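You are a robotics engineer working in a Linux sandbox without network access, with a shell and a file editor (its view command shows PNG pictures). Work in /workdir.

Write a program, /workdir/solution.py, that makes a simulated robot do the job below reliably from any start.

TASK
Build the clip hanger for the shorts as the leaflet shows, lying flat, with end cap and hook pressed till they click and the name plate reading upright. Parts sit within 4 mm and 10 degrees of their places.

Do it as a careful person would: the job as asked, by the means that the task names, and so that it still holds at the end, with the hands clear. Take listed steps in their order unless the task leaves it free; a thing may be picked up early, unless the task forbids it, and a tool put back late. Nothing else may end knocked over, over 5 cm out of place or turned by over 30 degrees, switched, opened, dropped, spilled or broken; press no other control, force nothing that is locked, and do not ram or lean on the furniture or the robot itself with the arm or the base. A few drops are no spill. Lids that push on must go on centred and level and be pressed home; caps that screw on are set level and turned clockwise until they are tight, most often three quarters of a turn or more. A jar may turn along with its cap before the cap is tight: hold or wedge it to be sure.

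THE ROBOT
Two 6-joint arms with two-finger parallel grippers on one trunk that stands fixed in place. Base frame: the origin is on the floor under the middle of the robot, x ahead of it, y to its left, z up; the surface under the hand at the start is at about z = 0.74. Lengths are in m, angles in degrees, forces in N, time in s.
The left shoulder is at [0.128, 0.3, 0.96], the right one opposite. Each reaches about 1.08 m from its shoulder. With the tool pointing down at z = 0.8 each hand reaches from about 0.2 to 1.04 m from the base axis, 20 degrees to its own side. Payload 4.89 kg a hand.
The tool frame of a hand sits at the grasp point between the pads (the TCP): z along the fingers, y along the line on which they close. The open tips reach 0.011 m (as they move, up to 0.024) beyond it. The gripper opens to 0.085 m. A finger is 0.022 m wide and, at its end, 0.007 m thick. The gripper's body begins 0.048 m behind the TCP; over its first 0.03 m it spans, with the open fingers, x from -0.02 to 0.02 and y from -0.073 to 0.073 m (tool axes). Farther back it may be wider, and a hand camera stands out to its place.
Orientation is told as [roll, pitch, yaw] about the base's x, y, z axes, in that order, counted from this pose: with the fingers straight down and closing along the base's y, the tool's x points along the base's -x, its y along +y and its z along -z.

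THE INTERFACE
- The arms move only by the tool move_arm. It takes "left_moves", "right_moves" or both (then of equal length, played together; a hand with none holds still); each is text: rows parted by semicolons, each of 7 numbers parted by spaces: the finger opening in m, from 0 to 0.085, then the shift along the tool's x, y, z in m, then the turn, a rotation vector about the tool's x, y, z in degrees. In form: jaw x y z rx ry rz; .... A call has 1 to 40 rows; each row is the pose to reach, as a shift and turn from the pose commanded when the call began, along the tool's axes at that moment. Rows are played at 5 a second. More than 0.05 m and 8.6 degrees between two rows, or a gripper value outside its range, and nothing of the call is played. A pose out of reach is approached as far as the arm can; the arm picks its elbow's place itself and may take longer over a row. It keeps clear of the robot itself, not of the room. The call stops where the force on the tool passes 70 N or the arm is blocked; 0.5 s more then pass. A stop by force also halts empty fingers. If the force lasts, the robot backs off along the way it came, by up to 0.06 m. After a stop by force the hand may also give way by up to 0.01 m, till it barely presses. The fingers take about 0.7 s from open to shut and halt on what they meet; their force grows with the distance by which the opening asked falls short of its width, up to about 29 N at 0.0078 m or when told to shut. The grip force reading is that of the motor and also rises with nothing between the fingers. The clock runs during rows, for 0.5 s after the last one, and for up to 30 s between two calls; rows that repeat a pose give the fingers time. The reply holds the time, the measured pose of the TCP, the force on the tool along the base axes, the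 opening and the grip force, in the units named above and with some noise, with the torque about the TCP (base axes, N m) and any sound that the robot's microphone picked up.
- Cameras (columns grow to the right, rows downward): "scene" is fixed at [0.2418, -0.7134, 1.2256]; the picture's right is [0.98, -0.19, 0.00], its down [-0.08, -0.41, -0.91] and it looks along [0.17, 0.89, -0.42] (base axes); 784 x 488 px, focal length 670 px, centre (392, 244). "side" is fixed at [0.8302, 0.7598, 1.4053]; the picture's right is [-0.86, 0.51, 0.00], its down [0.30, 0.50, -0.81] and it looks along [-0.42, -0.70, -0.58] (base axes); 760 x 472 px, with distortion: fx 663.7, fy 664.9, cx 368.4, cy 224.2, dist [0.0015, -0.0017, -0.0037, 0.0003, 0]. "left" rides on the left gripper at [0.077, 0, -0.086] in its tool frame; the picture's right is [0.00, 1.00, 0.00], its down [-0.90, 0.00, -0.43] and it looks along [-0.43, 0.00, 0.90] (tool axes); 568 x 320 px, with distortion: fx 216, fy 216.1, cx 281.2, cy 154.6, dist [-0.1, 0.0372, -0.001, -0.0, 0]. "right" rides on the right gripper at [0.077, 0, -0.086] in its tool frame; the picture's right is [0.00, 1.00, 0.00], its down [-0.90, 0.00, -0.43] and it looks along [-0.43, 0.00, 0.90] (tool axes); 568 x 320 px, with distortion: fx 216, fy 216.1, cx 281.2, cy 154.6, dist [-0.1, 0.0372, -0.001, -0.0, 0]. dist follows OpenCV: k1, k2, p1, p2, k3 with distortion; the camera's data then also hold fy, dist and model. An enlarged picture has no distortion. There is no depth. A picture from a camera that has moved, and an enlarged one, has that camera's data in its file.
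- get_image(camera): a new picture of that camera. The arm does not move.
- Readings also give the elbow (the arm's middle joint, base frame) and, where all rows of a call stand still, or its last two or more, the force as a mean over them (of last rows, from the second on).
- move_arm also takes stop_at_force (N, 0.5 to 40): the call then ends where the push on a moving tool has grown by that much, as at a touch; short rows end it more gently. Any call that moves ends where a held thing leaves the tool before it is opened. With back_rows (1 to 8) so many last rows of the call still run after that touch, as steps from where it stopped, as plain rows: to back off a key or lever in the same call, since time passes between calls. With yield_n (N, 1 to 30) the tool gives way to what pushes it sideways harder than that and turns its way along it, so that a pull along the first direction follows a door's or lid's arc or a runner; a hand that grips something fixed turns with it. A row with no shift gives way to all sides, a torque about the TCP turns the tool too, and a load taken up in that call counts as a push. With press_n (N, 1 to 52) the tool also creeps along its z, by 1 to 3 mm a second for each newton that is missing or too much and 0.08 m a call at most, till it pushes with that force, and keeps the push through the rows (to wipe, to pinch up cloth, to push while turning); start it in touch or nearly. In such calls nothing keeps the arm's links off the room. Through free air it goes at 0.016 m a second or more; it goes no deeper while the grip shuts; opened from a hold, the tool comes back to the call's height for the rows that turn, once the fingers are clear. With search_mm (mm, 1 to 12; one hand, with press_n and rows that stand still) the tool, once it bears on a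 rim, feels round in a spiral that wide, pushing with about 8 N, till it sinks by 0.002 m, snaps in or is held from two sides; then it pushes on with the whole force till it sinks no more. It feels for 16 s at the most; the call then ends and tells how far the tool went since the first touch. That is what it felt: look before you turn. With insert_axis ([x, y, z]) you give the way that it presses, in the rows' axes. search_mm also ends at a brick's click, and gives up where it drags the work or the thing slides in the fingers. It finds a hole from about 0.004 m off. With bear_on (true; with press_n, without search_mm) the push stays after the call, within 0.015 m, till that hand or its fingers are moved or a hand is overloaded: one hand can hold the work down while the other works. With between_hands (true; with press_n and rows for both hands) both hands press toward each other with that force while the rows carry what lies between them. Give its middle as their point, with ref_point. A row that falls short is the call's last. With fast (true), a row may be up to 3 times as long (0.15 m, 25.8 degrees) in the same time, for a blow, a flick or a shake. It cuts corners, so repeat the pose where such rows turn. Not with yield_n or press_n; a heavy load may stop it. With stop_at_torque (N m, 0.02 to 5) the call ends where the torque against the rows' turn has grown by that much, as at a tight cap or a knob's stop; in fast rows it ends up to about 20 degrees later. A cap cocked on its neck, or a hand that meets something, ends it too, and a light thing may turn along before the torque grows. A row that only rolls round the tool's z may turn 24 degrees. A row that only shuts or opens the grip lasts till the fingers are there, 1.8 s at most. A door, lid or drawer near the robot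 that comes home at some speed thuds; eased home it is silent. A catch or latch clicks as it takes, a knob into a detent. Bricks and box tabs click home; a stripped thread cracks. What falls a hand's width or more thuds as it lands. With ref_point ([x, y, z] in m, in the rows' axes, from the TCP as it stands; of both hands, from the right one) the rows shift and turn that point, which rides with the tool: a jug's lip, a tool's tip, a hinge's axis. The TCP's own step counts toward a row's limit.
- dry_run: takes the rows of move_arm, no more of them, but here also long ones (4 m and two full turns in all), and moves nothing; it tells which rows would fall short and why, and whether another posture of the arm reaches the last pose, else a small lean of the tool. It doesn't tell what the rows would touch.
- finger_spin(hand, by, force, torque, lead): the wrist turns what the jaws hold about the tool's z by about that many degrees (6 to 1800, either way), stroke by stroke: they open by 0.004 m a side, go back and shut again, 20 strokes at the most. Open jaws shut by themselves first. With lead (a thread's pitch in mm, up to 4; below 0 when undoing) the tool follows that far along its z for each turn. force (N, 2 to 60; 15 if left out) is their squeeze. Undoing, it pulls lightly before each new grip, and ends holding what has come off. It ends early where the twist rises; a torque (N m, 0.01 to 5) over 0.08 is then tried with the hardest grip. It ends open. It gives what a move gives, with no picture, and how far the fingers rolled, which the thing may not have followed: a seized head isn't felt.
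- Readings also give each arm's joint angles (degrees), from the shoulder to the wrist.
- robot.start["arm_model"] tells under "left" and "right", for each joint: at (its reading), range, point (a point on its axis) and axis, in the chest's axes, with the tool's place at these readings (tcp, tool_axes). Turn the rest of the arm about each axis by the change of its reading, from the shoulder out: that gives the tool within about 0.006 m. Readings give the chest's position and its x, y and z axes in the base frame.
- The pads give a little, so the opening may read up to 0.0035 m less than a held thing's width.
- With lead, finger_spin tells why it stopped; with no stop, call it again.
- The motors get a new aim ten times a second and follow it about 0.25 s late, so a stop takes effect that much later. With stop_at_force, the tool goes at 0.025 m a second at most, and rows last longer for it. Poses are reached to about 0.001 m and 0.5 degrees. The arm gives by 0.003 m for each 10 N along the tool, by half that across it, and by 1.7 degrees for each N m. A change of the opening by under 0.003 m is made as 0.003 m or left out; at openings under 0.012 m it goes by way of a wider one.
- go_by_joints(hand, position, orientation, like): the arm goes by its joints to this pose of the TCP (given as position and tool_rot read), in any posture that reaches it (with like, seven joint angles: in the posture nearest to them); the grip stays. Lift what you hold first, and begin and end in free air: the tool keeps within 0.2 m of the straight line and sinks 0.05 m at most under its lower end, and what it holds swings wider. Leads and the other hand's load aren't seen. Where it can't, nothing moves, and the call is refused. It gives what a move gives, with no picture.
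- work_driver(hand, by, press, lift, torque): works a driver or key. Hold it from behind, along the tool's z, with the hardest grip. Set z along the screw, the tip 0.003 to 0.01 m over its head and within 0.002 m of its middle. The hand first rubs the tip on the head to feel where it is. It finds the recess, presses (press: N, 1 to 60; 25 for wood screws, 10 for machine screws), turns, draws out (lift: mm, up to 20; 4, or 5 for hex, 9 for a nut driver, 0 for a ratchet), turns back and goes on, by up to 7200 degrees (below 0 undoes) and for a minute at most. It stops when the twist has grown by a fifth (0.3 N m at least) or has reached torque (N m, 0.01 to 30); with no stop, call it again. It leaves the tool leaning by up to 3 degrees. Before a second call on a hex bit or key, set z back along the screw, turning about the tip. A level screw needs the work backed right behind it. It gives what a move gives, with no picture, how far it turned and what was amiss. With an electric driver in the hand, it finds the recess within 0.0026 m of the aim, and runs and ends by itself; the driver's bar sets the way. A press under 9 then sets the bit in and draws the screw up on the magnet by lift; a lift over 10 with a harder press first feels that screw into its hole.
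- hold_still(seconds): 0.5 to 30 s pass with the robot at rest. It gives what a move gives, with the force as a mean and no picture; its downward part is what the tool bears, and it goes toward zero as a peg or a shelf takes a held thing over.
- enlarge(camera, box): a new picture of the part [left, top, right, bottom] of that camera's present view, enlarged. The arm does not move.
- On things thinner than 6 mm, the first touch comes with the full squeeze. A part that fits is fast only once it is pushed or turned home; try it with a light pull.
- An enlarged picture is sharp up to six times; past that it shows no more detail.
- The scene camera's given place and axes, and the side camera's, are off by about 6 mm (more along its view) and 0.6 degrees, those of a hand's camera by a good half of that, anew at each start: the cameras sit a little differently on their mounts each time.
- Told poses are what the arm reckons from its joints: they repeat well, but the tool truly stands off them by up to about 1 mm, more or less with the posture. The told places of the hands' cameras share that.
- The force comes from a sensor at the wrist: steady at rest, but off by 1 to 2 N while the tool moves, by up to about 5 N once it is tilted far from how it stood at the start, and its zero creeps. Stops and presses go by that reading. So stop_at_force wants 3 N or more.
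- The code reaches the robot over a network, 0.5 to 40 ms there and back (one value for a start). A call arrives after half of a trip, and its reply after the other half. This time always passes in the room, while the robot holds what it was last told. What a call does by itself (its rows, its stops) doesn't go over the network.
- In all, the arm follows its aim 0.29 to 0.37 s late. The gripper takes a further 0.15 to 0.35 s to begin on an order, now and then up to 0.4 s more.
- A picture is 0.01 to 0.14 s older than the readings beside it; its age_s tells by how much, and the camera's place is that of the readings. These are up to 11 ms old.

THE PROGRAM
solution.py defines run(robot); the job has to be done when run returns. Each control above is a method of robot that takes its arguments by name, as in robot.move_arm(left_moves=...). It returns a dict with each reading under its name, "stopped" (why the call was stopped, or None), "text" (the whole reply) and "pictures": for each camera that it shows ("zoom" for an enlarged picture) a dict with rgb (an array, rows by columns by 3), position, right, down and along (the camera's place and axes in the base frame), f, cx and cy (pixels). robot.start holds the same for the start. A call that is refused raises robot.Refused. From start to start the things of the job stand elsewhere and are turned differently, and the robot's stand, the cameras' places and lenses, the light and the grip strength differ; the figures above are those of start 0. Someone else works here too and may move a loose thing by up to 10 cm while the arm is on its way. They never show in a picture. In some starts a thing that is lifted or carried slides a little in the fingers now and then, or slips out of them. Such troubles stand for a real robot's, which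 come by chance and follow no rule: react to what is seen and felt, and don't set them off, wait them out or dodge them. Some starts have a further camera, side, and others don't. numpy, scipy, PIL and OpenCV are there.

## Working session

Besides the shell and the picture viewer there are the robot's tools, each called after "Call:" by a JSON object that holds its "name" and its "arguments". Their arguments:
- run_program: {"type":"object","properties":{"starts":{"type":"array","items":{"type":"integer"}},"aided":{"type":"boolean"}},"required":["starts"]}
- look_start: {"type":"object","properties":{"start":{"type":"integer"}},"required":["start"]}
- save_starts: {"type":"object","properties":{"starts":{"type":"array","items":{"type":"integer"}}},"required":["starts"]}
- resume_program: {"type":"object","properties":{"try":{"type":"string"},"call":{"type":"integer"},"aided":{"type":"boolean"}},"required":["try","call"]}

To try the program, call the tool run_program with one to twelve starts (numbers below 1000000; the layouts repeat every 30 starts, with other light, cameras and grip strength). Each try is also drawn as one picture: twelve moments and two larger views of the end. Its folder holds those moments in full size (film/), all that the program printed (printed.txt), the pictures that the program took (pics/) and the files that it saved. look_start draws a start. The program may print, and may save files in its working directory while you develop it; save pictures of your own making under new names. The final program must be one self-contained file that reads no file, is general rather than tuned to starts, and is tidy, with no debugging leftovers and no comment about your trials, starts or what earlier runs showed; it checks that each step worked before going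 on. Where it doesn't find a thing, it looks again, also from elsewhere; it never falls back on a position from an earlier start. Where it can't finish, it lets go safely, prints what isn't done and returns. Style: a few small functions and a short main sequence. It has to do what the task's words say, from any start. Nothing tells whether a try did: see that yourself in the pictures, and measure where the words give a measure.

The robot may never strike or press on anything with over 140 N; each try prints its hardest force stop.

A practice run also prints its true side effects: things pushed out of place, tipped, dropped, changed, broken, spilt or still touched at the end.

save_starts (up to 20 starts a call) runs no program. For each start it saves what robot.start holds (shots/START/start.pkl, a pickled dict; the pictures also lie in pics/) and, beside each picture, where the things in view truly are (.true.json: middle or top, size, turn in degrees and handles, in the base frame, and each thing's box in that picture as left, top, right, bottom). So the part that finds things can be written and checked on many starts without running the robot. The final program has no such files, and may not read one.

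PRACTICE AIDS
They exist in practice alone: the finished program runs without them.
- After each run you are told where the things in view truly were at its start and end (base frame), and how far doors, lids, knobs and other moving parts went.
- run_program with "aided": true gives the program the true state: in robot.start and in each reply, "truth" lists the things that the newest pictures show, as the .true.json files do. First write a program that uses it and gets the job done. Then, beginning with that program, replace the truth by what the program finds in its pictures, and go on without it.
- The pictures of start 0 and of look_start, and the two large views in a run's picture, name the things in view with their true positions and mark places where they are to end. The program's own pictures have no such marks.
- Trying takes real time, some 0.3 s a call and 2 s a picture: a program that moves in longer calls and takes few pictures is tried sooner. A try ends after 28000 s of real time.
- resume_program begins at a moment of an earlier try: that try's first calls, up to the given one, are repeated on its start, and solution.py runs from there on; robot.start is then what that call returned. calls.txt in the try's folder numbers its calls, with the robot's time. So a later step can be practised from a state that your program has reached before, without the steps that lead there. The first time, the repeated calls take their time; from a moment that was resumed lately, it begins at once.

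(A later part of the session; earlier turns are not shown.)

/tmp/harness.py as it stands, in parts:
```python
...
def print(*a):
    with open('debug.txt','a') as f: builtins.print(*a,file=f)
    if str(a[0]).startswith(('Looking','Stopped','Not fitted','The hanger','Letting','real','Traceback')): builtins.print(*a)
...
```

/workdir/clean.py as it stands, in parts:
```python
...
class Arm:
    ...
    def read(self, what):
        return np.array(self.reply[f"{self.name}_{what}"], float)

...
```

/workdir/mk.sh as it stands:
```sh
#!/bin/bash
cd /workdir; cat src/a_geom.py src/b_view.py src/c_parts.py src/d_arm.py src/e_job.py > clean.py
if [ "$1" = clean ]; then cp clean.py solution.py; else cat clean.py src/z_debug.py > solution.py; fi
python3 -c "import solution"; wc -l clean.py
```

Call:
{"name": "run_program", "arguments": {"starts": [221,216,217,210,211,214,225,220,222,223,224,226], "aided": true}}

```text
start 221: the program ran to its end; ended at 851 s after 486 calls; force stops 0; side effects: none; picture: runs/043_start221/film.png
truly, at the start (base frame, m): waistband clip middle [0.382, 0.187, 0.754], turned 4.0 degrees; waistband clip middle [0.55, -0.209, 0.754], turned 134.0 degrees; non-slip sleeve middle [0.317, 0.01, 0.754], turned 179.0 degrees; hanger rod middle [0.262, -0.04, 0.759], turned -180.0 degrees; size cube middle [0.41, -0.26, 0.754], turned -90.0 degrees; name plate middle [0.36, -0.274, 0.752], turned 155.0 degrees; rod end cap middle [0.322, 0.23, 0.753], turned 90.0 degrees; swivel hook middle [0.534, 0.22, 0.756], turned -90.0 degrees; wooden hanger frame middle [0.44, -0.02, 0.754], turned -90.0 degrees; clip hanger leaflet middle [0.762, 0.039, 0.873], turned -92.0 degrees; green project board middle [0.432, -0.02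, 0.75], turned -90.0 degrees
truly, at the end (base frame, m): waistband clip middle [0.389, 0.101, 0.754], turned 90.0 degrees; waistband clip middle [0.39, -0.144, 0.754], turned -90.0 degrees; non-slip sleeve middle [0.399, -0.022, 0.754], turned -7.0 degrees; hanger rod middle [0.4, -0.024, 0.753], turned -179.0 degrees; size cube middle [0.499, -0.021, 0.754], turned 90.0 degrees; name plate middle [0.461, -0.022, 0.763], turned -89.0 degrees; rod end cap middle [0.399, 0.142, 0.753], turned 1.0 degrees; swivel hook middle [0.532, -0.021, 0.754], turned -90.0 degrees
pushed frame left clip [ 5.  -8.5  0.  14.9  0.   0. ]
Looking again: harness
Looking again: the frame had been pushed askew
drop left clip
Looking again: the left hand lost its load
drop cube
Looking again: the right hand lost its load
drop name plate
Looking again: the right hand lost its load
Looking again: the right hand lost its load
The hanger is built.
real 1576 moves 338 pics 97

start 216: the program ran to its end; ended at 793 s after 451 calls; force stops 0; side effects: none; picture: runs/043_start216/film.png
truly, at the start (base frame, m): waistband clip middle [0.558, 0.253, 0.754], turned 164.0 degrees; waistband clip middle [0.595, -0.259, 0.754], turned -26.0 degrees; non-slip sleeve middle [0.367, -0.04, 0.754], turned 172.0 degrees; hanger rod middle [0.312, -0.09, 0.759], turned -180.0 degrees; size cube middle [0.46, -0.31, 0.754], turned -90.0 degrees; name plate middle [0.665, -0.249, 0.752], turned 79.0 degrees; rod end cap middle [0.372, 0.18, 0.753], turned 90.0 degrees; swivel hook middle [0.584, 0.17, 0.756], turned -90.0 degrees; wooden hanger frame middle [0.49, -0.07, 0.754], turned -90.0 degrees; green project board middle [0.482, -0.07, 0.75], turned -90.0 degrees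; clip hanger leaflet middle [0.823, -0.101, 0.873], turned -94.0 degrees
truly, at the end (base frame, m): waistband clip middle [0.438, 0.05, 0.754], turned -90.0 degrees; waistband clip middle [0.437, -0.194, 0.754], turned -90.0 degrees; non-slip sleeve middle [0.447, -0.072, 0.754], turned -8.0 degrees; hanger rod middle [0.448, -0.075, 0.753], turned 180.0 degrees; size cube middle [0.547, -0.073, 0.754], turned -91.0 degrees; name plate middle [0.509, -0.073, 0.763], turned -90.0 degrees; rod end cap middle [0.448, 0.091, 0.753], turned 0.0 degrees; swivel hook middle [0.579, -0.073, 0.754], turned -90.0 degrees; blue denim shorts middle [0.517, 0.82, 0.745], its own corners (two of the hem, then the upper outer ends) [[0.755, 1.136, 0.753], [0.754, 0.504, 0.748], [0.276, 0.622, 0.747], [0.276, 1.015, 0.757]], the middle of its top edge [0.275, 0.82, 0.744], 100% lying open
pushed frame right clip [ 3.4 10.2  0.  24.2  0.   0. ]
Looking again: harness
Looking again: the frame had been pushed askew
drop right clip
Looking again: the right hand lost its load
Looking again: the right hand missed its grip
Looking again: the left hand lost its load
drop cube
Looking again: the right hand lost its load
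The hanger is built.
real 1455 moves 310 pics 94

start 217: the program ran to its end; ended at 753 s after 505 calls; force stops 0; side effects: none; picture: runs/043_start217/film.png
truly, at the start (base frame, m): waistband clip middle [0.54, 0.152, 0.754], turned 136.0 degrees; waistband clip middle [0.269, -0.271, 0.754], turned -5.0 degrees; non-slip sleeve middle [0.317, 0.06, 0.754], turned -177.0 degrees; hanger rod middle [0.262, 0.01, 0.759], turned -180.0 degrees; size cube middle [0.41, -0.21, 0.754], turned -90.0 degrees; name plate middle [0.352, -0.168, 0.752], turned 95.0 degrees; rod end cap middle [0.322, 0.28, 0.753], turned 90.0 degrees; swivel hook middle [0.534, 0.27, 0.756], turned -90.0 degrees; clip hanger leaflet middle [0.767, 0.038, 0.873], turned -90.0 degrees; wooden hanger frame middle [0.44, 0.03, 0.754], turned -90.0 degrees; green project board middle [0.432, 0.03, 0.75], turned -90.0 degrees
truly, at the end (base frame, m): waistband clip middle [0.392, 0.15, 0.754], turned -90.0 degrees; waistband clip middle [0.39, -0.095, 0.754], turned -90.0 degrees; non-slip sleeve middle [0.401, 0.027, 0.754], turned -8.0 degrees; hanger rod middle [0.401, 0.024, 0.753], turned -180.0 degrees; size cube middle [0.5, 0.026, 0.754], turned 90.0 degrees; name plate middle [0.463, 0.026, 0.763], turned -91.0 degrees; rod end cap middle [0.403, 0.19, 0.753], turned 0.0 degrees; swivel hook middle [0.533, 0.026, 0.754], turned -90.0 degrees
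pushed frame right clip [ 14.8 -13.1   0.  -23.6   0.    0. ]
Looking again: harness
Looking again: the frame had been pushed askew
Looking again: the sleeve is not where it was
drop right clip
Looking again: the right hand lost its load
drop left clip
Looking again: the left hand lost its load
The hanger is built.
real 1537 moves 299 pics 87

start 210: the program ran to its end; ended at 1231 s after 728 calls; force stops 0; side effects: none; picture: runs/043_start210/film.png
truly, at the start (base frame, m): waistband clip middle [0.373, 0.288, 0.754], turned -162.0 degrees; waistband clip middle [0.226, -0.075, 0.754], turned 176.0 degrees; non-slip sleeve middle [0.317, 0.11, 0.754], turned 178.0 degrees; hanger rod middle [0.262, 0.061, 0.759], turned -180.0 degrees; size cube middle [0.41, -0.16, 0.754], turned -90.0 degrees; name plate middle [0.577, -0.215, 0.752], turned 149.0 degrees; rod end cap middle [0.322, 0.33, 0.753], turned 90.0 degrees; swivel hook middle [0.534, 0.32, 0.756], turned -90.0 degrees; clip hanger leaflet middle [0.771, 0.079, 0.873], turned -87.0 degrees; wooden hanger frame middle [0.44, 0.08, 0.754], turned -90.0 degrees; green project board middle [0.432, 0.08, 0.75], turned -90.0 degrees
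truly, at the end (base frame, m): waistband clip middle [0.392, 0.203, 0.754], turned -91.0 degrees; waistband clip middle [0.388, -0.042, 0.754], turned -91.0 degrees; non-slip sleeve middle [0.4, 0.08, 0.754], turned -7.0 degrees; hanger rod middle [0.401, 0.077, 0.753], turned -1.0 degrees; size cube middle [0.5, 0.079, 0.754], turned 90.0 degrees; name plate middle [0.463, 0.079, 0.763], turned -90.0 degrees; rod end cap middle [0.403, 0.243, 0.753], turned 179.0 degrees; swivel hook middle [0.532, 0.078, 0.754], turned -91.0 degrees
drop sleeve
Looking again: the right hand lost its load
drop right clip
Looking again: the right hand lost its load
Looking again: the right clip is off its place
Looking again: the right hand lost its load
pushed frame left clip [ 13.5   2.4   0.  -10.2   0.    0. ]
Looking again: harness
Looking again: the frame had been pushed askew
drop left clip
Looking again: the left hand lost its load
Looking again: the left clip is off its place
drop rod
Looking again: the right hand lost its load
Looking again: the right hand lost its load
drop hook
Looking again: the left hand lost its load
The hanger is built.
real 2056 moves 493 pics 155

start 211: the program ran to its end; ended at 768 s after 497 calls; force stops 0; side effects: none; picture: runs/043_start211/film.png
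truly, at the start (base frame, m): waistband clip middle [0.433, 0.311, 0.754], turned -167.0 degrees; waistband clip middle [0.389, -0.377, 0.752], turned -42.0 degrees; non-slip sleeve middle [0.367, 0.01, 0.754], turned 176.0 degrees; hanger rod middle [0.312, -0.039, 0.759], turned -180.0 degrees; size cube middle [0.46, -0.26, 0.754], turned -90.0 degrees; name plate middle [0.539, -0.333, 0.752], turned 133.0 degrees; rod end cap middle [0.372, 0.23, 0.753], turned 90.0 degrees; swivel hook middle [0.584, 0.22, 0.756], turned -90.0 degrees; wooden hanger frame middle [0.49, -0.02, 0.754], turned -90.0 degrees; green project board middle [0.482, -0.02, 0.75], turned -90.0 degrees; clip hanger leaflet middle [0.815, 0.003, 0.873], turned -89.0 degrees
truly, at the end (base frame, m): waistband clip middle [0.441, 0.1, 0.754], turned 90.0 degrees; waistband clip middle [0.441, -0.145, 0.754], turned -90.0 degrees; non-slip sleeve middle [0.451, -0.022, 0.754], turned -8.0 degrees; hanger rod middle [0.451, -0.025, 0.753], turned -180.0 degrees; size cube middle [0.55, -0.022, 0.754], turned 90.0 degrees; name plate middle [0.513, -0.023, 0.763], turned -90.0 degrees; rod end cap middle [0.451, 0.141, 0.753], turned 0.0 degrees; swivel hook middle [0.583, -0.023, 0.754], turned -90.0 degrees
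Looking again: the right hand missed its grip
pushed frame left clip [  8.1 -19.5   0.  -18.4   0.    0. ]
Looking again: harness
Looking again: the frame had been pushed askew
drop left clip
Looking again: the left hand lost its load
The hanger is built.
real 1412 moves 300 pics 83

start 214: the program ran to its end; ended at 983 s after 566 calls; force stops 0; side effects: none; picture: runs/043_start214/film.png
truly, at the start (base frame, m): waistband clip middle [0.643, 0.261, 0.754], turned 151.0 degrees; waistband clip middle [0.733, -0.199, 0.754], turned -50.0 degrees; non-slip sleeve middle [0.467, -0.04, 0.754], turned 171.0 degrees; hanger rod middle [0.412, -0.09, 0.759], turned -180.0 degrees; size cube middle [0.56, -0.31, 0.754], turned -90.0 degrees; name plate middle [0.693, -0.342, 0.752], turned -120.0 degrees; rod end cap middle [0.472, 0.18, 0.753], turned 90.0 degrees; swivel hook middle [0.684, 0.17, 0.756], turned -90.0 degrees; wooden hanger frame middle [0.59, -0.07, 0.754], turned -90.0 degrees; green project board middle [0.582, -0.07, 0.75], turned -90.0 degrees; clip hanger leaflet middle [0.918, -0.065, 0.873], turned -94.0 degrees
truly, at the end (base frame, m): waistband clip middle [0.54, 0.05, 0.754], turned 90.0 degrees; waistband clip middle [0.54, -0.194, 0.754], turned -90.0 degrees; non-slip sleeve middle [0.55, -0.072, 0.754], turned -8.0 degrees; hanger rod middle [0.551, -0.074, 0.753], turned -180.0 degrees; size cube middle [0.649, -0.071, 0.754], turned -90.0 degrees; name plate middle [0.612, -0.071, 0.763], turned -91.0 degrees; rod end cap middle [0.551, 0.092, 0.753], turned 180.0 degrees; swivel hook middle [0.682, -0.072, 0.754], turned -90.0 degrees
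drop sleeve
Looking again: the right hand lost its load
drop right clip
Looking again: the right hand lost its load
pushed frame left clip [  2.7   5.6   0.  -18.1   0.    0. ]
Looking again: harness
Looking again: the frame had been pushed askew
Looking again: the right hand lost its load
drop left clip
Looking again: the left hand lost its load
Looking again: the right hand lost its load
Looking again: the right hand lost its load
drop name plate
Looking again: the right hand lost its load
The hanger is built.
real 1760 moves 380 pics 121

start 225: the program ran to its end; ended at 1400 s after 864 calls; force stops 0; side effects: none; picture: runs/043_start225/film.png
truly, at the start (base frame, m): waistband clip middle [0.777, 0.271, 0.754], turned 175.0 degrees; waistband clip middle [0.666, -0.352, 0.754], turned -76.0 degrees; non-slip sleeve middle [0.567, -0.04, 0.754], turned 180.0 degrees; hanger rod middle [0.512, -0.089, 0.759], turned -180.0 degrees; size cube middle [0.66, -0.31, 0.754], turned -90.0 degrees; name plate middle [0.593, -0.352, 0.752], turned 132.0 degrees; rod end cap middle [0.572, 0.18, 0.753], turned 90.0 degrees; swivel hook middle [0.784, 0.17, 0.756], turned -90.0 degrees; wooden hanger frame middle [0.69, -0.07, 0.754], turned -90.0 degrees; green project board middle [0.682, -0.07, 0.75], turned -90.0 degrees
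truly, at the end (base frame, m): waistband clip middle [0.64, 0.049, 0.754], turned -90.0 degrees; waistband clip middle [0.64, -0.195, 0.754], turned -90.0 degrees; non-slip sleeve middle [0.65, -0.073, 0.754], turned -8.0 degrees; hanger rod middle [0.65, -0.076, 0.753], turned -180.0 degrees; size cube middle [0.749, -0.072, 0.754], turned 90.0 degrees; name plate middle [0.712, -0.073, 0.763], turned -90.0 degrees; rod end cap middle [0.651, 0.09, 0.753], turned 180.0 degrees; swivel hook middle [0.782, -0.073, 0.754], turned -90.0 degrees
drop right clip
Looking again: the right hand lost its load
drop left clip
Looking again: the left hand lost its load
Looking again: the part does not go in
Looking again: the part does not go in
pushed frame rod [  7.3  -2.6   0.  -15.1   0.    0. ]
Looking again: harness
Looking again: the frame had been pushed askew
Looking again: the sleeve is off its place
drop rod
Looking again: the right hand lost its load
drop cube
Looking again: the right hand lost its load
drop name plate
Looking again: the right hand lost its load
The hanger is built.
real 2494 moves 640 pics 146

start 220: the program ran to its end; ended at 1166 s after 683 calls; force stops 0; side effects: none; picture: runs/043_start220/film.png
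truly, at the start (base frame, m): waistband clip middle [0.374, 0.336, 0.752], turned -35.0 degrees; waistband clip middle [0.469, -0.204, 0.754], turned -94.0 degrees; non-slip sleeve middle [0.367, 0.01, 0.754], turned 177.0 degrees; hanger rod middle [0.312, -0.04, 0.759], turned -180.0 degrees; size cube middle [0.46, -0.26, 0.754], turned -90.0 degrees; name plate middle [0.552, -0.232, 0.752], turned -123.0 degrees; rod end cap middle [0.372, 0.23, 0.753], turned 90.0 degrees; swivel hook middle [0.584, 0.22, 0.756], turned -90.0 degrees; clip hanger leaflet middle [0.823, -0.036, 0.873], turned -89.0 degrees; wooden hanger frame middle [0.49, -0.02, 0.754], turned -90.0 degrees; green project board middle [0.482, -0.02, 0.75], turned -90.0 degrees
truly, at the end (base frame, m): waistband clip middle [0.44, 0.1, 0.754], turned -90.0 degrees; waistband clip middle [0.438, -0.144, 0.754], turned 90.0 degrees; non-slip sleeve middle [0.449, -0.022, 0.754], turned -4.0 degrees; hanger rod middle [0.45, -0.025, 0.753], turned 180.0 degrees; size cube middle [0.548, -0.023, 0.754], turned -91.0 degrees; name plate middle [0.511, -0.023, 0.763], turned -91.0 degrees; rod end cap middle [0.451, 0.141, 0.753], turned 0.0 degrees; swivel hook middle [0.581, -0.024, 0.754], turned -91.0 degrees
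drop right clip
Looking again: the right hand lost its load
Looking again: the right clip is not where it was
Looking again: the part does not go in
pushed frame left clip [  4.8 -19.5   0.   15.2   0.    0. ]
Looking again: harness
Looking again: the frame had been pushed askew
drop end cap
Looking again: the left hand lost its load
drop cube
Looking again: the right hand lost its load
drop name plate
Looking again: the right hand lost its load
Looking again: the name plate is not where it was
The hanger is built.
real 2023 moves 490 pics 126

start 222: the program ran to its end; ended at 889 s after 521 calls; force stops 0; side effects: none; picture: runs/043_start222/film.png
truly, at the start (base frame, m): waistband clip middle [0.532, 0.301, 0.754], turned -91.0 degrees; waistband clip middle [0.642, -0.346, 0.754], turned 26.0 degrees; non-slip sleeve middle [0.417, 0.01, 0.754], turned 178.0 degrees; hanger rod middle [0.362, -0.04, 0.759], turned -180.0 degrees; size cube middle [0.51, -0.26, 0.754], turned -90.0 degrees; name plate middle [0.421, -0.158, 0.752], turned 169.0 degrees; rod end cap middle [0.422, 0.23, 0.753], turned 90.0 degrees; swivel hook middle [0.634, 0.22, 0.756], turned -90.0 degrees; clip hanger leaflet middle [0.86, -0.086, 0.873], turned -88.0 degrees; wooden hanger frame middle [0.54, -0.02, 0.754], turned -90.0 degrees; green project board middle [0.532, -0.02, 0.75], turned -90.0 degrees
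truly, at the end (base frame, m): waistband clip middle [0.486, 0.099, 0.754], turned -90.0 degrees; waistband clip middle [0.488, -0.146, 0.754], turned 90.0 degrees; non-slip sleeve middle [0.497, -0.023, 0.754], turned -3.0 degrees; hanger rod middle [0.498, -0.026, 0.753], turned -179.0 degrees; size cube middle [0.597, -0.022, 0.754], turned 90.0 degrees; name plate middle [0.56, -0.022, 0.763], turned -89.0 degrees; rod end cap middle [0.497, 0.14, 0.753], turned 179.0 degrees; swivel hook middle [0.629, -0.022, 0.754], turned -90.0 degrees
Looking again: the right hand missed its grip
drop right clip
Looking again: the right hand lost its load
Looking again: the right clip is not where it was
pushed frame left clip [ 7.  -1.   0.  15.3  0.   0. ]
Looking again: harness
Looking again: the frame had been pushed askew
drop rod
Looking again: the right hand lost its load
drop name plate
Looking again: the right hand lost its load
The hanger is built.
real 1574 moves 360 pics 108

start 223: the program ran to its end; ended at 855 s after 487 calls; force stops 0; side effects: none; picture: runs/043_start223/film.png
truly, at the start (base frame, m): waistband clip middle [0.436, 0.291, 0.754], turned 58.0 degrees; waistband clip middle [0.644, -0.189, 0.754], turned -21.0 degrees; non-slip sleeve middle [0.367, 0.01, 0.754], turned 175.0 degrees; hanger rod middle [0.312, -0.04, 0.759], turned -180.0 degrees; size cube middle [0.46, -0.26, 0.754], turned -90.0 degrees; name plate middle [0.465, -0.301, 0.752], turned 46.0 degrees; rod end cap middle [0.372, 0.23, 0.753], turned 90.0 degrees; swivel hook middle [0.584, 0.22, 0.756], turned -90.0 degrees; clip hanger leaflet middle [0.818, -0.034, 0.873], turned -85.0 degrees; wooden hanger frame middle [0.49, -0.02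, 0.754], turned -90.0 degrees; green project board middle [0.482, -0.02, 0.75], turned -90.0 degrees
truly, at the end (base frame, m): waistband clip middle [0.441, 0.101, 0.754], turned -90.0 degrees; waistband clip middle [0.44, -0.143, 0.754], turned -90.0 degrees; non-slip sleeve middle [0.45, -0.021, 0.754], turned -6.0 degrees; hanger rod middle [0.451, -0.025, 0.753], turned -180.0 degrees; size cube middle [0.55, -0.023, 0.754], turned -90.0 degrees; name plate middle [0.513, -0.022, 0.763], turned -90.0 degrees; rod end cap middle [0.451, 0.141, 0.753], turned 180.0 degrees; swivel hook middle [0.583, -0.023, 0.754], turned -90.0 degrees
drop sleeve
Looking again: the right hand lost its load
pushed frame right clip [  1.    4.8   0.  -21.5   0.    0. ]
Looking again: harness
Looking again: the frame had been pushed askew
Looking again: the right hand missed its grip
drop right clip
Looking again: the right hand lost its load
Looking again: the left hand lost its load
Looking again: the left hand lost its load
drop cube
Looking again: the right hand lost its load
The hanger is built.
real 1589 moves 329 pics 103

start 224: the program ran to its end; ended at 988 s after 558 calls; force stops 0; side effects: none; picture: runs/043_start224/film.png
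truly, at the start (base frame, m): waistband clip middle [0.365, 0.301, 0.754], turned 176.0 degrees; waistband clip middle [0.488, -0.326, 0.754], turned 74.0 degrees; non-slip sleeve middle [0.417, 0.01, 0.754], turned 179.0 degrees; hanger rod middle [0.362, -0.04, 0.759], turned -180.0 degrees; size cube middle [0.51, -0.26, 0.754], turned -90.0 degrees; name plate middle [0.68, -0.282, 0.752], turned 99.0 degrees; rod end cap middle [0.422, 0.23, 0.753], turned 90.0 degrees; swivel hook middle [0.634, 0.22, 0.756], turned -90.0 degrees; clip hanger leaflet middle [0.863, 0.01, 0.873], turned -92.0 degrees; wooden hanger frame middle [0.54, -0.02, 0.754], turned -90.0 degrees; green project board middle [0.532, -0.02, 0.75], turned -90.0 degrees
truly, at the end (base frame, m): waistband clip middle [0.494, 0.1, 0.754], turned -91.0 degrees; waistband clip middle [0.488, -0.144, 0.754], turned -91.0 degrees; non-slip sleeve middle [0.501, -0.022, 0.754], turned -10.0 degrees; hanger rod middle [0.501, -0.024, 0.753], turned 179.0 degrees; size cube middle [0.6, -0.024, 0.754], turned 89.0 degrees; name plate middle [0.563, -0.023, 0.763], turned -91.0 degrees; rod end cap middle [0.505, 0.142, 0.753], turned -1.0 degrees; swivel hook middle [0.633, -0.025, 0.754], turned -91.0 degrees
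drop sleeve
Looking again: the right hand lost its load
drop right clip
Looking again: the right hand lost its load
drop left clip
Looking again: the left hand lost its load
pushed frame rod [ 3.5 -1.5  0.  19.3  0.   0. ]
Looking again: harness
Looking again: the frame had been pushed askew
Looking again: the left hand lost its load
drop hook
Looking again: the left hand lost its load
drop name plate
Looking again: the right hand lost its load
The hanger is built.
real 1851 moves 386 pics 112

start 226: the program ran to its end; ended at 789 s after 443 calls; force stops 0; side effects: none; picture: runs/043_start226/film.png
truly, at the start (base frame, m): waistband clip middle [0.584, 0.242, 0.754], turned 39.0 degrees; waistband clip middle [0.355, -0.344, 0.754], turned 60.0 degrees; non-slip sleeve middle [0.317, -0.04, 0.754], turned 177.0 degrees; hanger rod middle [0.262, -0.09, 0.759], turned -180.0 degrees; size cube middle [0.41, -0.31, 0.754], turned -90.0 degrees; name plate middle [0.551, -0.25, 0.752], turned 53.0 degrees; rod end cap middle [0.322, 0.18, 0.753], turned 90.0 degrees; swivel hook middle [0.534, 0.17, 0.756], turned -90.0 degrees; clip hanger leaflet middle [0.759, -0.049, 0.873], turned -92.0 degrees; wooden hanger frame middle [0.44, -0.07, 0.754], turned -90.0 degrees; green project board middle [0.432, -0.07, 0.75], turned -90.0 degrees
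truly, at the end (base frame, m): waistband clip middle [0.389, 0.05, 0.754], turned -90.0 degrees; waistband clip middle [0.389, -0.194, 0.754], turned -90.0 degrees; non-slip sleeve middle [0.399, -0.072, 0.754], turned -8.0 degrees; hanger rod middle [0.4, -0.074, 0.753], turned -180.0 degrees; size cube middle [0.498, -0.071, 0.754], turned -90.0 degrees; name plate middle [0.461, -0.071, 0.763], turned -90.0 degrees; rod end cap middle [0.399, 0.092, 0.753], turned 0.0 degrees; swivel hook middle [0.531, -0.072, 0.754], turned -90.0 degrees; blue denim shorts middle [0.467, 0.82, 0.745], its own corners (two of the hem, then the upper outer ends) [[0.705, 1.136, 0.753], [0.704, 0.504, 0.748], [0.226, 0.622, 0.747], [0.226, 1.015, 0.757]], the middle of its top edge [0.225, 0.82, 0.744], 100% lying open
drop right clip
Looking again: the right hand lost its load
drop left clip
Looking again: the left hand lost its load
pushed frame rod [11.4 -7.   0.  13.1  0.   0. ]
Looking again: harness
Looking again: the frame had been pushed askew
The hanger is built.
real 1590 moves 314 pics 85
```

```bash
cd /workdir; mkdir -p old/v43; cp src/*.py old/v43/; grep AUDIT runs/043*/debug.txt | cut -c1-230 | sed 's/debug.txt:   AUDIT//' | head -40; for s in 225 220; do echo == $s; grep -v "   survey" runs/043_start$s/debug.txt | cut -c1-220 | awk '/does not go in/{for(i=NR-27;i<=NR-19;i++)print a[i]; print "..."; print a[NR-1]; print} {a[NR]=$0}'; done
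```

```text
runs/043_start216/ t203 right [449.5 -70.  747.3  89.9   0.   -0. ] err [ 0.3  0.3  0.9  0.2 -0.   0. ] F [-0.8  0.8  5.4] T [-0.52  0.   -0.03] {'step': 3, 'stop_at_force': 4} set_in/put_down | 't: 202.8\nleft_p
runs/043_start222/ t467 left [592.3 -19.7 822.2   0.   11.    0. ] err [-1.2 -0.1 -2.3 -0.2 -0.1  0.4] F [-0.5 -0.2 -0.8] T [ 0.   -0.04  0.01] {'jaw': 85, 'rest': 2} find/look | 't: 466.6\nleft_position: [0.5953
runs/043_start223/ t237 right [ 420. -500. 1000.    0.    0.    0.] err [-2.7  0.3 -0.2 -0.3  0.   0.2] F [-0.1  0.2 -0.2] T [-0.02 -0.01  0.01] {'jaw': 85} stand_by/reach | 't: 237.1\nleft_position: [0.4205, 0.4
runs/043_start225/ t573 left [745.  -71.4 820.1   0.   11.    0. ] err [ 2.1  1.9 -1.2  0.2  0.1  0.1] F [ 0.4  0.1 -0.6] T [-0.05  0.09  0.01] {'jaw': 85, 'rest': 2} find/look | 't: 573.2\nleft_position: [0.7515
runs/043_start225/ t1016 left [671.3  73.4 784.6   0.1  -0.   -0. ] err [-1.3 -2.2 -0.1 -0.1  0.2 -0.1] F [ 0.1 -0.5 -0.5] T [0.05 0.05 0.  ] {'jaw': 0, 'rest': 3} travel/reach | 't: 1015.8\nleft_position: [0.670
runs/043_start225/ t1229 left [806.7 -74.5 784.6   0.   11.    0. ] err [-26.3   0.8   7.8   0.1   0.   -0.1] F [ 0.8  0.  -0.9] T [-0.02  0.17  0.02] {'jaw': 85, 'rest': 2} find/look | 't: 1229.2\nleft_position:
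runs/043_start225/ t1233 left [822.6 -41.3 814.7  90.  -14.   -0. ] err [-0.4  2.5 -0.3 -3.1  1.2 -1.2] F [-0.3 -0.1 -1. ] T [0.05 0.   0.01] {'jaw': 85, 'rest': 2} find/look | 't: 1232.8\nleft_position: [0.8196,
== 225
survey  t=200/228
set_in left clip t=242/237
  find frame (left) pic 37 sc 0.90 ag 1.00 [689.4 -69.9 752.6   0.1  -0.   -0. ] 0.96 | true [690. -70. 754.] yaw -90.0 tilt 90 z [746. 762.] | seat err 
  find left clip (left) pic 38 sc 0.97 ag 0.79 [689.7 121.5 752.6 -34.1  -0.    0. ] 0.97 | true [690. 122. 754.] yaw -124.0 tilt 0 z [746. 762.] | seat err 
      t265 left [675.6 131.1 747.6 -34.1  -0.    0. ] err [-0.01  0.29  0.93 -0.01 -0.1  -0.2 ] F [ 0.  -1.2  0.8] T [ 0.17 -0.01  0.03] w 32.0  
      t266 left [675.6 131.1 747.6 -34.1  -0.    0. ] err [-0.01  0.29 -0.37 -0.01 -0.1  -0.2 ] F [ 0.8 -2.  -0.1] T [0.3  0.12 0.02] w 22.1  
      t272 left [622.1  53.  754.2   0.1  -0.   -0. ] err [ 0.13  0.5   8.9   0.07 -0.1   0.  ] F [ 0.5 -0.5 -0.2] T [0.05 0.04 0.03] w 22.1  stopped in row 7 (left hand): the force on the tool changed by as much
      t276 left [621.3  53.  754.2   0.1  -0.   -0. ] err [ 0.52 -0.1   8.9   0.07 -0.1   0.  ] F [ 0.  -0.7  0.9] T [ 0.1  -0.02  0.02] w 22.1  stopped in row 3 (left hand): the force on the tool changed by as much
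      t279 left [622.1  52.2 754.2   0.1  -0.   -0. ] err [-0.18  0.6   9.1   0.07 -0.1   0.  ] F [ 0.5 -0.5  0.5] T [0.06 0.04 0.02] w 22.1  stopped in row 3 (left hand): the force on the tool changed by as much
...
      t335 left [623.7  53.8 754.2   0.1  -0.   -0. ] err [-0.37  0.25  8.6   0.07 -0.1  -0.1 ] F [ 0.2 -1.2  0.4] T [0.12 0.01 0.01] w 22.1  stopped in row 3 (left hand): the force on the tool changed by as much
Looking again: the part does not go in
survey  t=253/349
set_in left clip t=363/358
  find frame (left) pic 43 sc 0.92 ag 1.00 [689.6 -70.  752.6   0.1  -0.   -0. ] 0.94 | true [690. -70. 754.] yaw -90.0 tilt 90 z [746. 762.] | seat err 
  find left clip (left) pic 44 sc 0.97 ag 0.82 [689.4 121.6 752.6 -34.4  -0.   -0. ] 0.97 | true [690. 122. 754.] yaw -124.0 tilt 0 z [746. 762.] | seat err 
      t386 left [675.4 131.2 747.6 -34.4  -0.   -0. ] err [-0.27  0.1   0.53  0.25  0.1  -0.1 ] F [-0.7  0.5 -0.3] T [-0.09 -0.11  0.02] w 31.7  
      t388 left [675.4 131.2 747.6 -34.4  -0.   -0. ] err [-0.27  0.1   0.53 -0.25  0.1  -0.1 ] F [-0.4  0.   0.4] T [-0.02 -0.04  0.01] w 22.1  
      t394 left [622.1  52.9 755.1   0.1  -0.   -0. ] err [ 0.06  0.17  8.6  -0.01 -0.1   0.3 ] F [0.5 0.3 0.2] T [-0.09  0.03  0.02] w 22.1  stopped in row 6 (left hand): the force on the tool changed by as much
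      t397 left [621.3  52.8 755.1   0.1  -0.   -0. ] err [ 1.1  -0.12  8.4  -0.01 -0.2  -0.4 ] F [ 0.9 -0.7  0.4] T [0.11 0.1  0.02] w 22.1  stopped in row 3 (left hand): the force on the tool changed by as much
      t400 left [622.1  52.1 755.1   0.1  -0.   -0. ] err [-0.58 -0.02  8.5  -0.01  0.    0.3 ] F [ 0.4 -0.4  0.6] T [0.04 0.04 0.02] w 22.1  stopped in row 3 (left hand): the force on the tool changed by as much
...
      t456 left [623.7  53.7 755.1   0.1  -0.   -0. ] err [-0.09 -0.26  8.2   0.49 -0.2  -0.5 ] F [ 0.4 -0.4  0.8] T [0.03 0.06 0.  ] w 22.1  stopped in row 3 (left hand): the force on the tool changed by as much
Looking again: the part does not go in
== 220
      t227 right [378.2 -57.7 754.9  -0.7 -35.    0. ] err [0.62 0.55 0.2  0.05 0.1  0.04] F [-0.2 -1.   0.9] T [0.07 0.03 0.13] w 68.3  
      t229 right [378.2 -57.7 754.9  -0.7 -35.    0. ] err [0.54 0.45 0.26 0.05 0.1  0.04] F [-0.6 -0.1  0.9] T [-0.02 -0.03  0.06] w 58.1  
      t237 right [376.2 -57.8 754.9   0.   35.    0. ] err [ 0.18  0.25  0.16 -0.33  0.    0.23] F [0.9 1.  1.1] T [-0.11  0.04  0.02] w 58.1  
  find right clip (right) pic 38 sc 0.97 ag 0.77 [380.4 -57.6 752.9 -89.9  -0.    0. ] 0.97 | true [380. -58. 754.] yaw 0.0 tilt 180 z [746. 762.] | seat err 
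      t249 right [380.3 -40.6 747.9 -89.9  -0.    0. ] err [ 0.04  0.26 -0.29  0.    0.2  -0.  ] F [ 0.1 -0.2  0.7] T [0.02 0.01 0.  ] w 31.7  
      t250 right [380.3 -40.6 747.9 -89.9  -0.    0. ] err [ 0.04  0.26 -0.29  0.    0.2  -0.  ] F [ 0.3 -0.1  0.6] T [0.   0.05 0.  ] w 22.1  
      t258 right [ 422.9 -143.   754.6    0.    -0.    -0. ] err [-0.61 -0.08 29.8   0.19 -0.1  -0.2 ] F [0.7 0.  0.2] T [ 0.    0.09 -0.01] w 22.1  stopped in row 3 (right hand): the force on the tool changed by as muc
      t261 right [ 422.1 -143.   754.6    0.    -0.    -0. ] err [ 0.31  0.33 28.5  -0.21  0.1   0.3 ] F [-0.1 -0.3  0.5] T [ 0.03 -0.01  0.  ] w 22.1  stopped in row 3 (right hand): the force on the tool changed by as m
      t264 right [ 422.9 -143.8  754.6    0.    -0.    -0. ] err [-0.19 -0.32 30.6  -0.21  0.1   0.2 ] F [ 0.3 -0.2 -0.3] T [0.02 0.02 0.01] w 22.1  stopped in row 3 (right hand): the force on the tool changed by as muc
...
      t327 right [ 424.5 -142.2  754.6    0.    -0.    -0. ] err [-0.45 -0.28  5.3  -0.11  0.   -0.2 ] F [1.3 0.4 1.1] T [-0.03  0.15  0.  ] w 22.1  stopped in row 3 (right hand): the force on the tool changed by as muc
Looking again: the part does not go in
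```

```bash
cd /workdir; ./mk.sh clean; python3 -m pyflakes clean.py 2>&1 | head; awk 'length>120{print FILENAME": "FNR": "length": "$0}' src/[a-e]_*.py; python3 - <<'E'
import ast,re
s=open('clean.py').read(); t=ast.parse(s)
names=[n.name for n in ast.walk(t) if isinstance(n,(ast.FunctionDef,ast.ClassDef))]+[x.id for n in t.body if isinstance(n,ast.Assign) for y in n.targets for x in ast.walk(y) if isinstance(x,ast.Name)]
print([n for n in names if len(re.findall(r'\b'+n+r'\b',s))<2])
print(sorted([(n.end_lineno-n.lineno+1,n.name) for n in ast.walk(t) if isinstance(n,ast.FunctionDef)])[::-1][:12], len([n for n in ast.walk(t) if isinstance(n,ast.FunctionDef)]))
E
```

```text
968 clean.py
python3.13: No module named pyflakes
src/a_geom.py: 96: 123:     x, y = np.meshgrid(*(np.arange(-round(h / step), round(h / step) + 1) * step for h in (half_x, half_y)), indexing="ij")
src/b_view.py: 13: 124:         self.told[:3, :3] = Rotation.from_matrix(np.transpose([picture[k] for k in ("right", "down", "along")])).as_matrix()
src/b_view.py: 31: 124:         return cv2.remap(self.rgb, self.pixels(points).astype(np.float32), None, cv2.INTER_LINEAR, borderValue=[np.nan] * 3)
src/c_parts.py: 36: 123:         return np.linspace(0, period, 4 * int(np.radians(period) * abs(self.outline).max() / step / 4 + 1), endpoint=False)
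src/c_parts.py: 110: 128:     image = likeness(colours, part.colour) * apart(others, field, 2) if "o" in part.marks[0] else np.nan_to_num(colours)[..., 1]
src/c_parts.py: 144: 123:     spread = np.array([20, 20, 0.001, 20, 0.001, 0.001] if level else [20, 20, 10, 20, 5, np.ptp(part.outline[:, 1]) / 15])
src/d_arm.py: 30: 123:         return wrap(numbers(place)[3] - np.degrees(np.arctan2(y, x) + self.side * np.arcsin(min(1, 134 / np.hypot(x, y)))))
src/d_arm.py: 44: 124:             values = [self.jaw / 1000, *change[:3, 3] / 1000, *Rotation.from_matrix(change[:3, :3]).as_rotvec(degrees=True)]
src/d_arm.py: 146: 127:         pixels = cv2.projectPoints(rays, np.zeros(3), np.zeros(3), lens, np.array(self.lens.get("dist", np.zeros(5))))[0][:, 0]
src/d_arm.py: 177: 125:             views = [self.look(mat @ pose(x + shift, self.side * y, yaw=self.side * yaw), (0.38 * eye[2], 0.8 * eye[2]), eye)
src/d_arm.py: 178: 128:                      for x, y, yaw, eye in ((0, 220, 0, (-50, 0, 260)), (80, 200, 0, (20, 0, 170)), (90, -20, 0, (-85, 0, 160)),
src/d_arm.py: 179: 137:                                             (70, 120, 30, (-30, 0, 160)), (70, 120, -50, (-30, 0, 160)), (70, 120, -120, (-30, 0, 160)))]
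src/e_job.py: 73: 123:         if part in last and np.linalg.norm((place - last[part])[:2, 3]) > np.ptp(part.outline):     # moved, or a likeness?
src/e_job.py: 133: 121:     """How far the rod is short of home, by how far its wire reaches from the frame's hole; OUTSIDE if it isn't in it."""
src/e_job.py: 145: 130:     fingers = [[(x, side * (part.span(grip) / 2 + y), 0) for x in range(-PAD, PAD + 1, 2) for y in (4, 9, 14) for side in (-1, 1)]
src/e_job.py: 147: 121:     gaps = room(bench.obstacles(part), np.array([at(part.place @ grip, points) for grip, points in zip(grips, fingers)]))
src/e_job.py: 149: 123:     misses = [sum(np.linalg.norm(numbers(inverse(hand) @ part.place @ grip)) < 6 for hand in arm.missed) for grip in grips]
src/e_job.py: 368: 123:     """Presses the hook in through the cube while the right fingers back the frame from inside, the hands leaning apart."""
[]
[(30, 'make_parts'), (30, 'find'), (22, 'fit_mount'), (21, 'survey'), (18, 'refine'), (18, 'lay_aside'), (18, 'build'), (17, 'press_hook'), (16, 'push_rod'), (16, 'likeness'), (16, 'edges'), (15, 'start_rod')] 99
```

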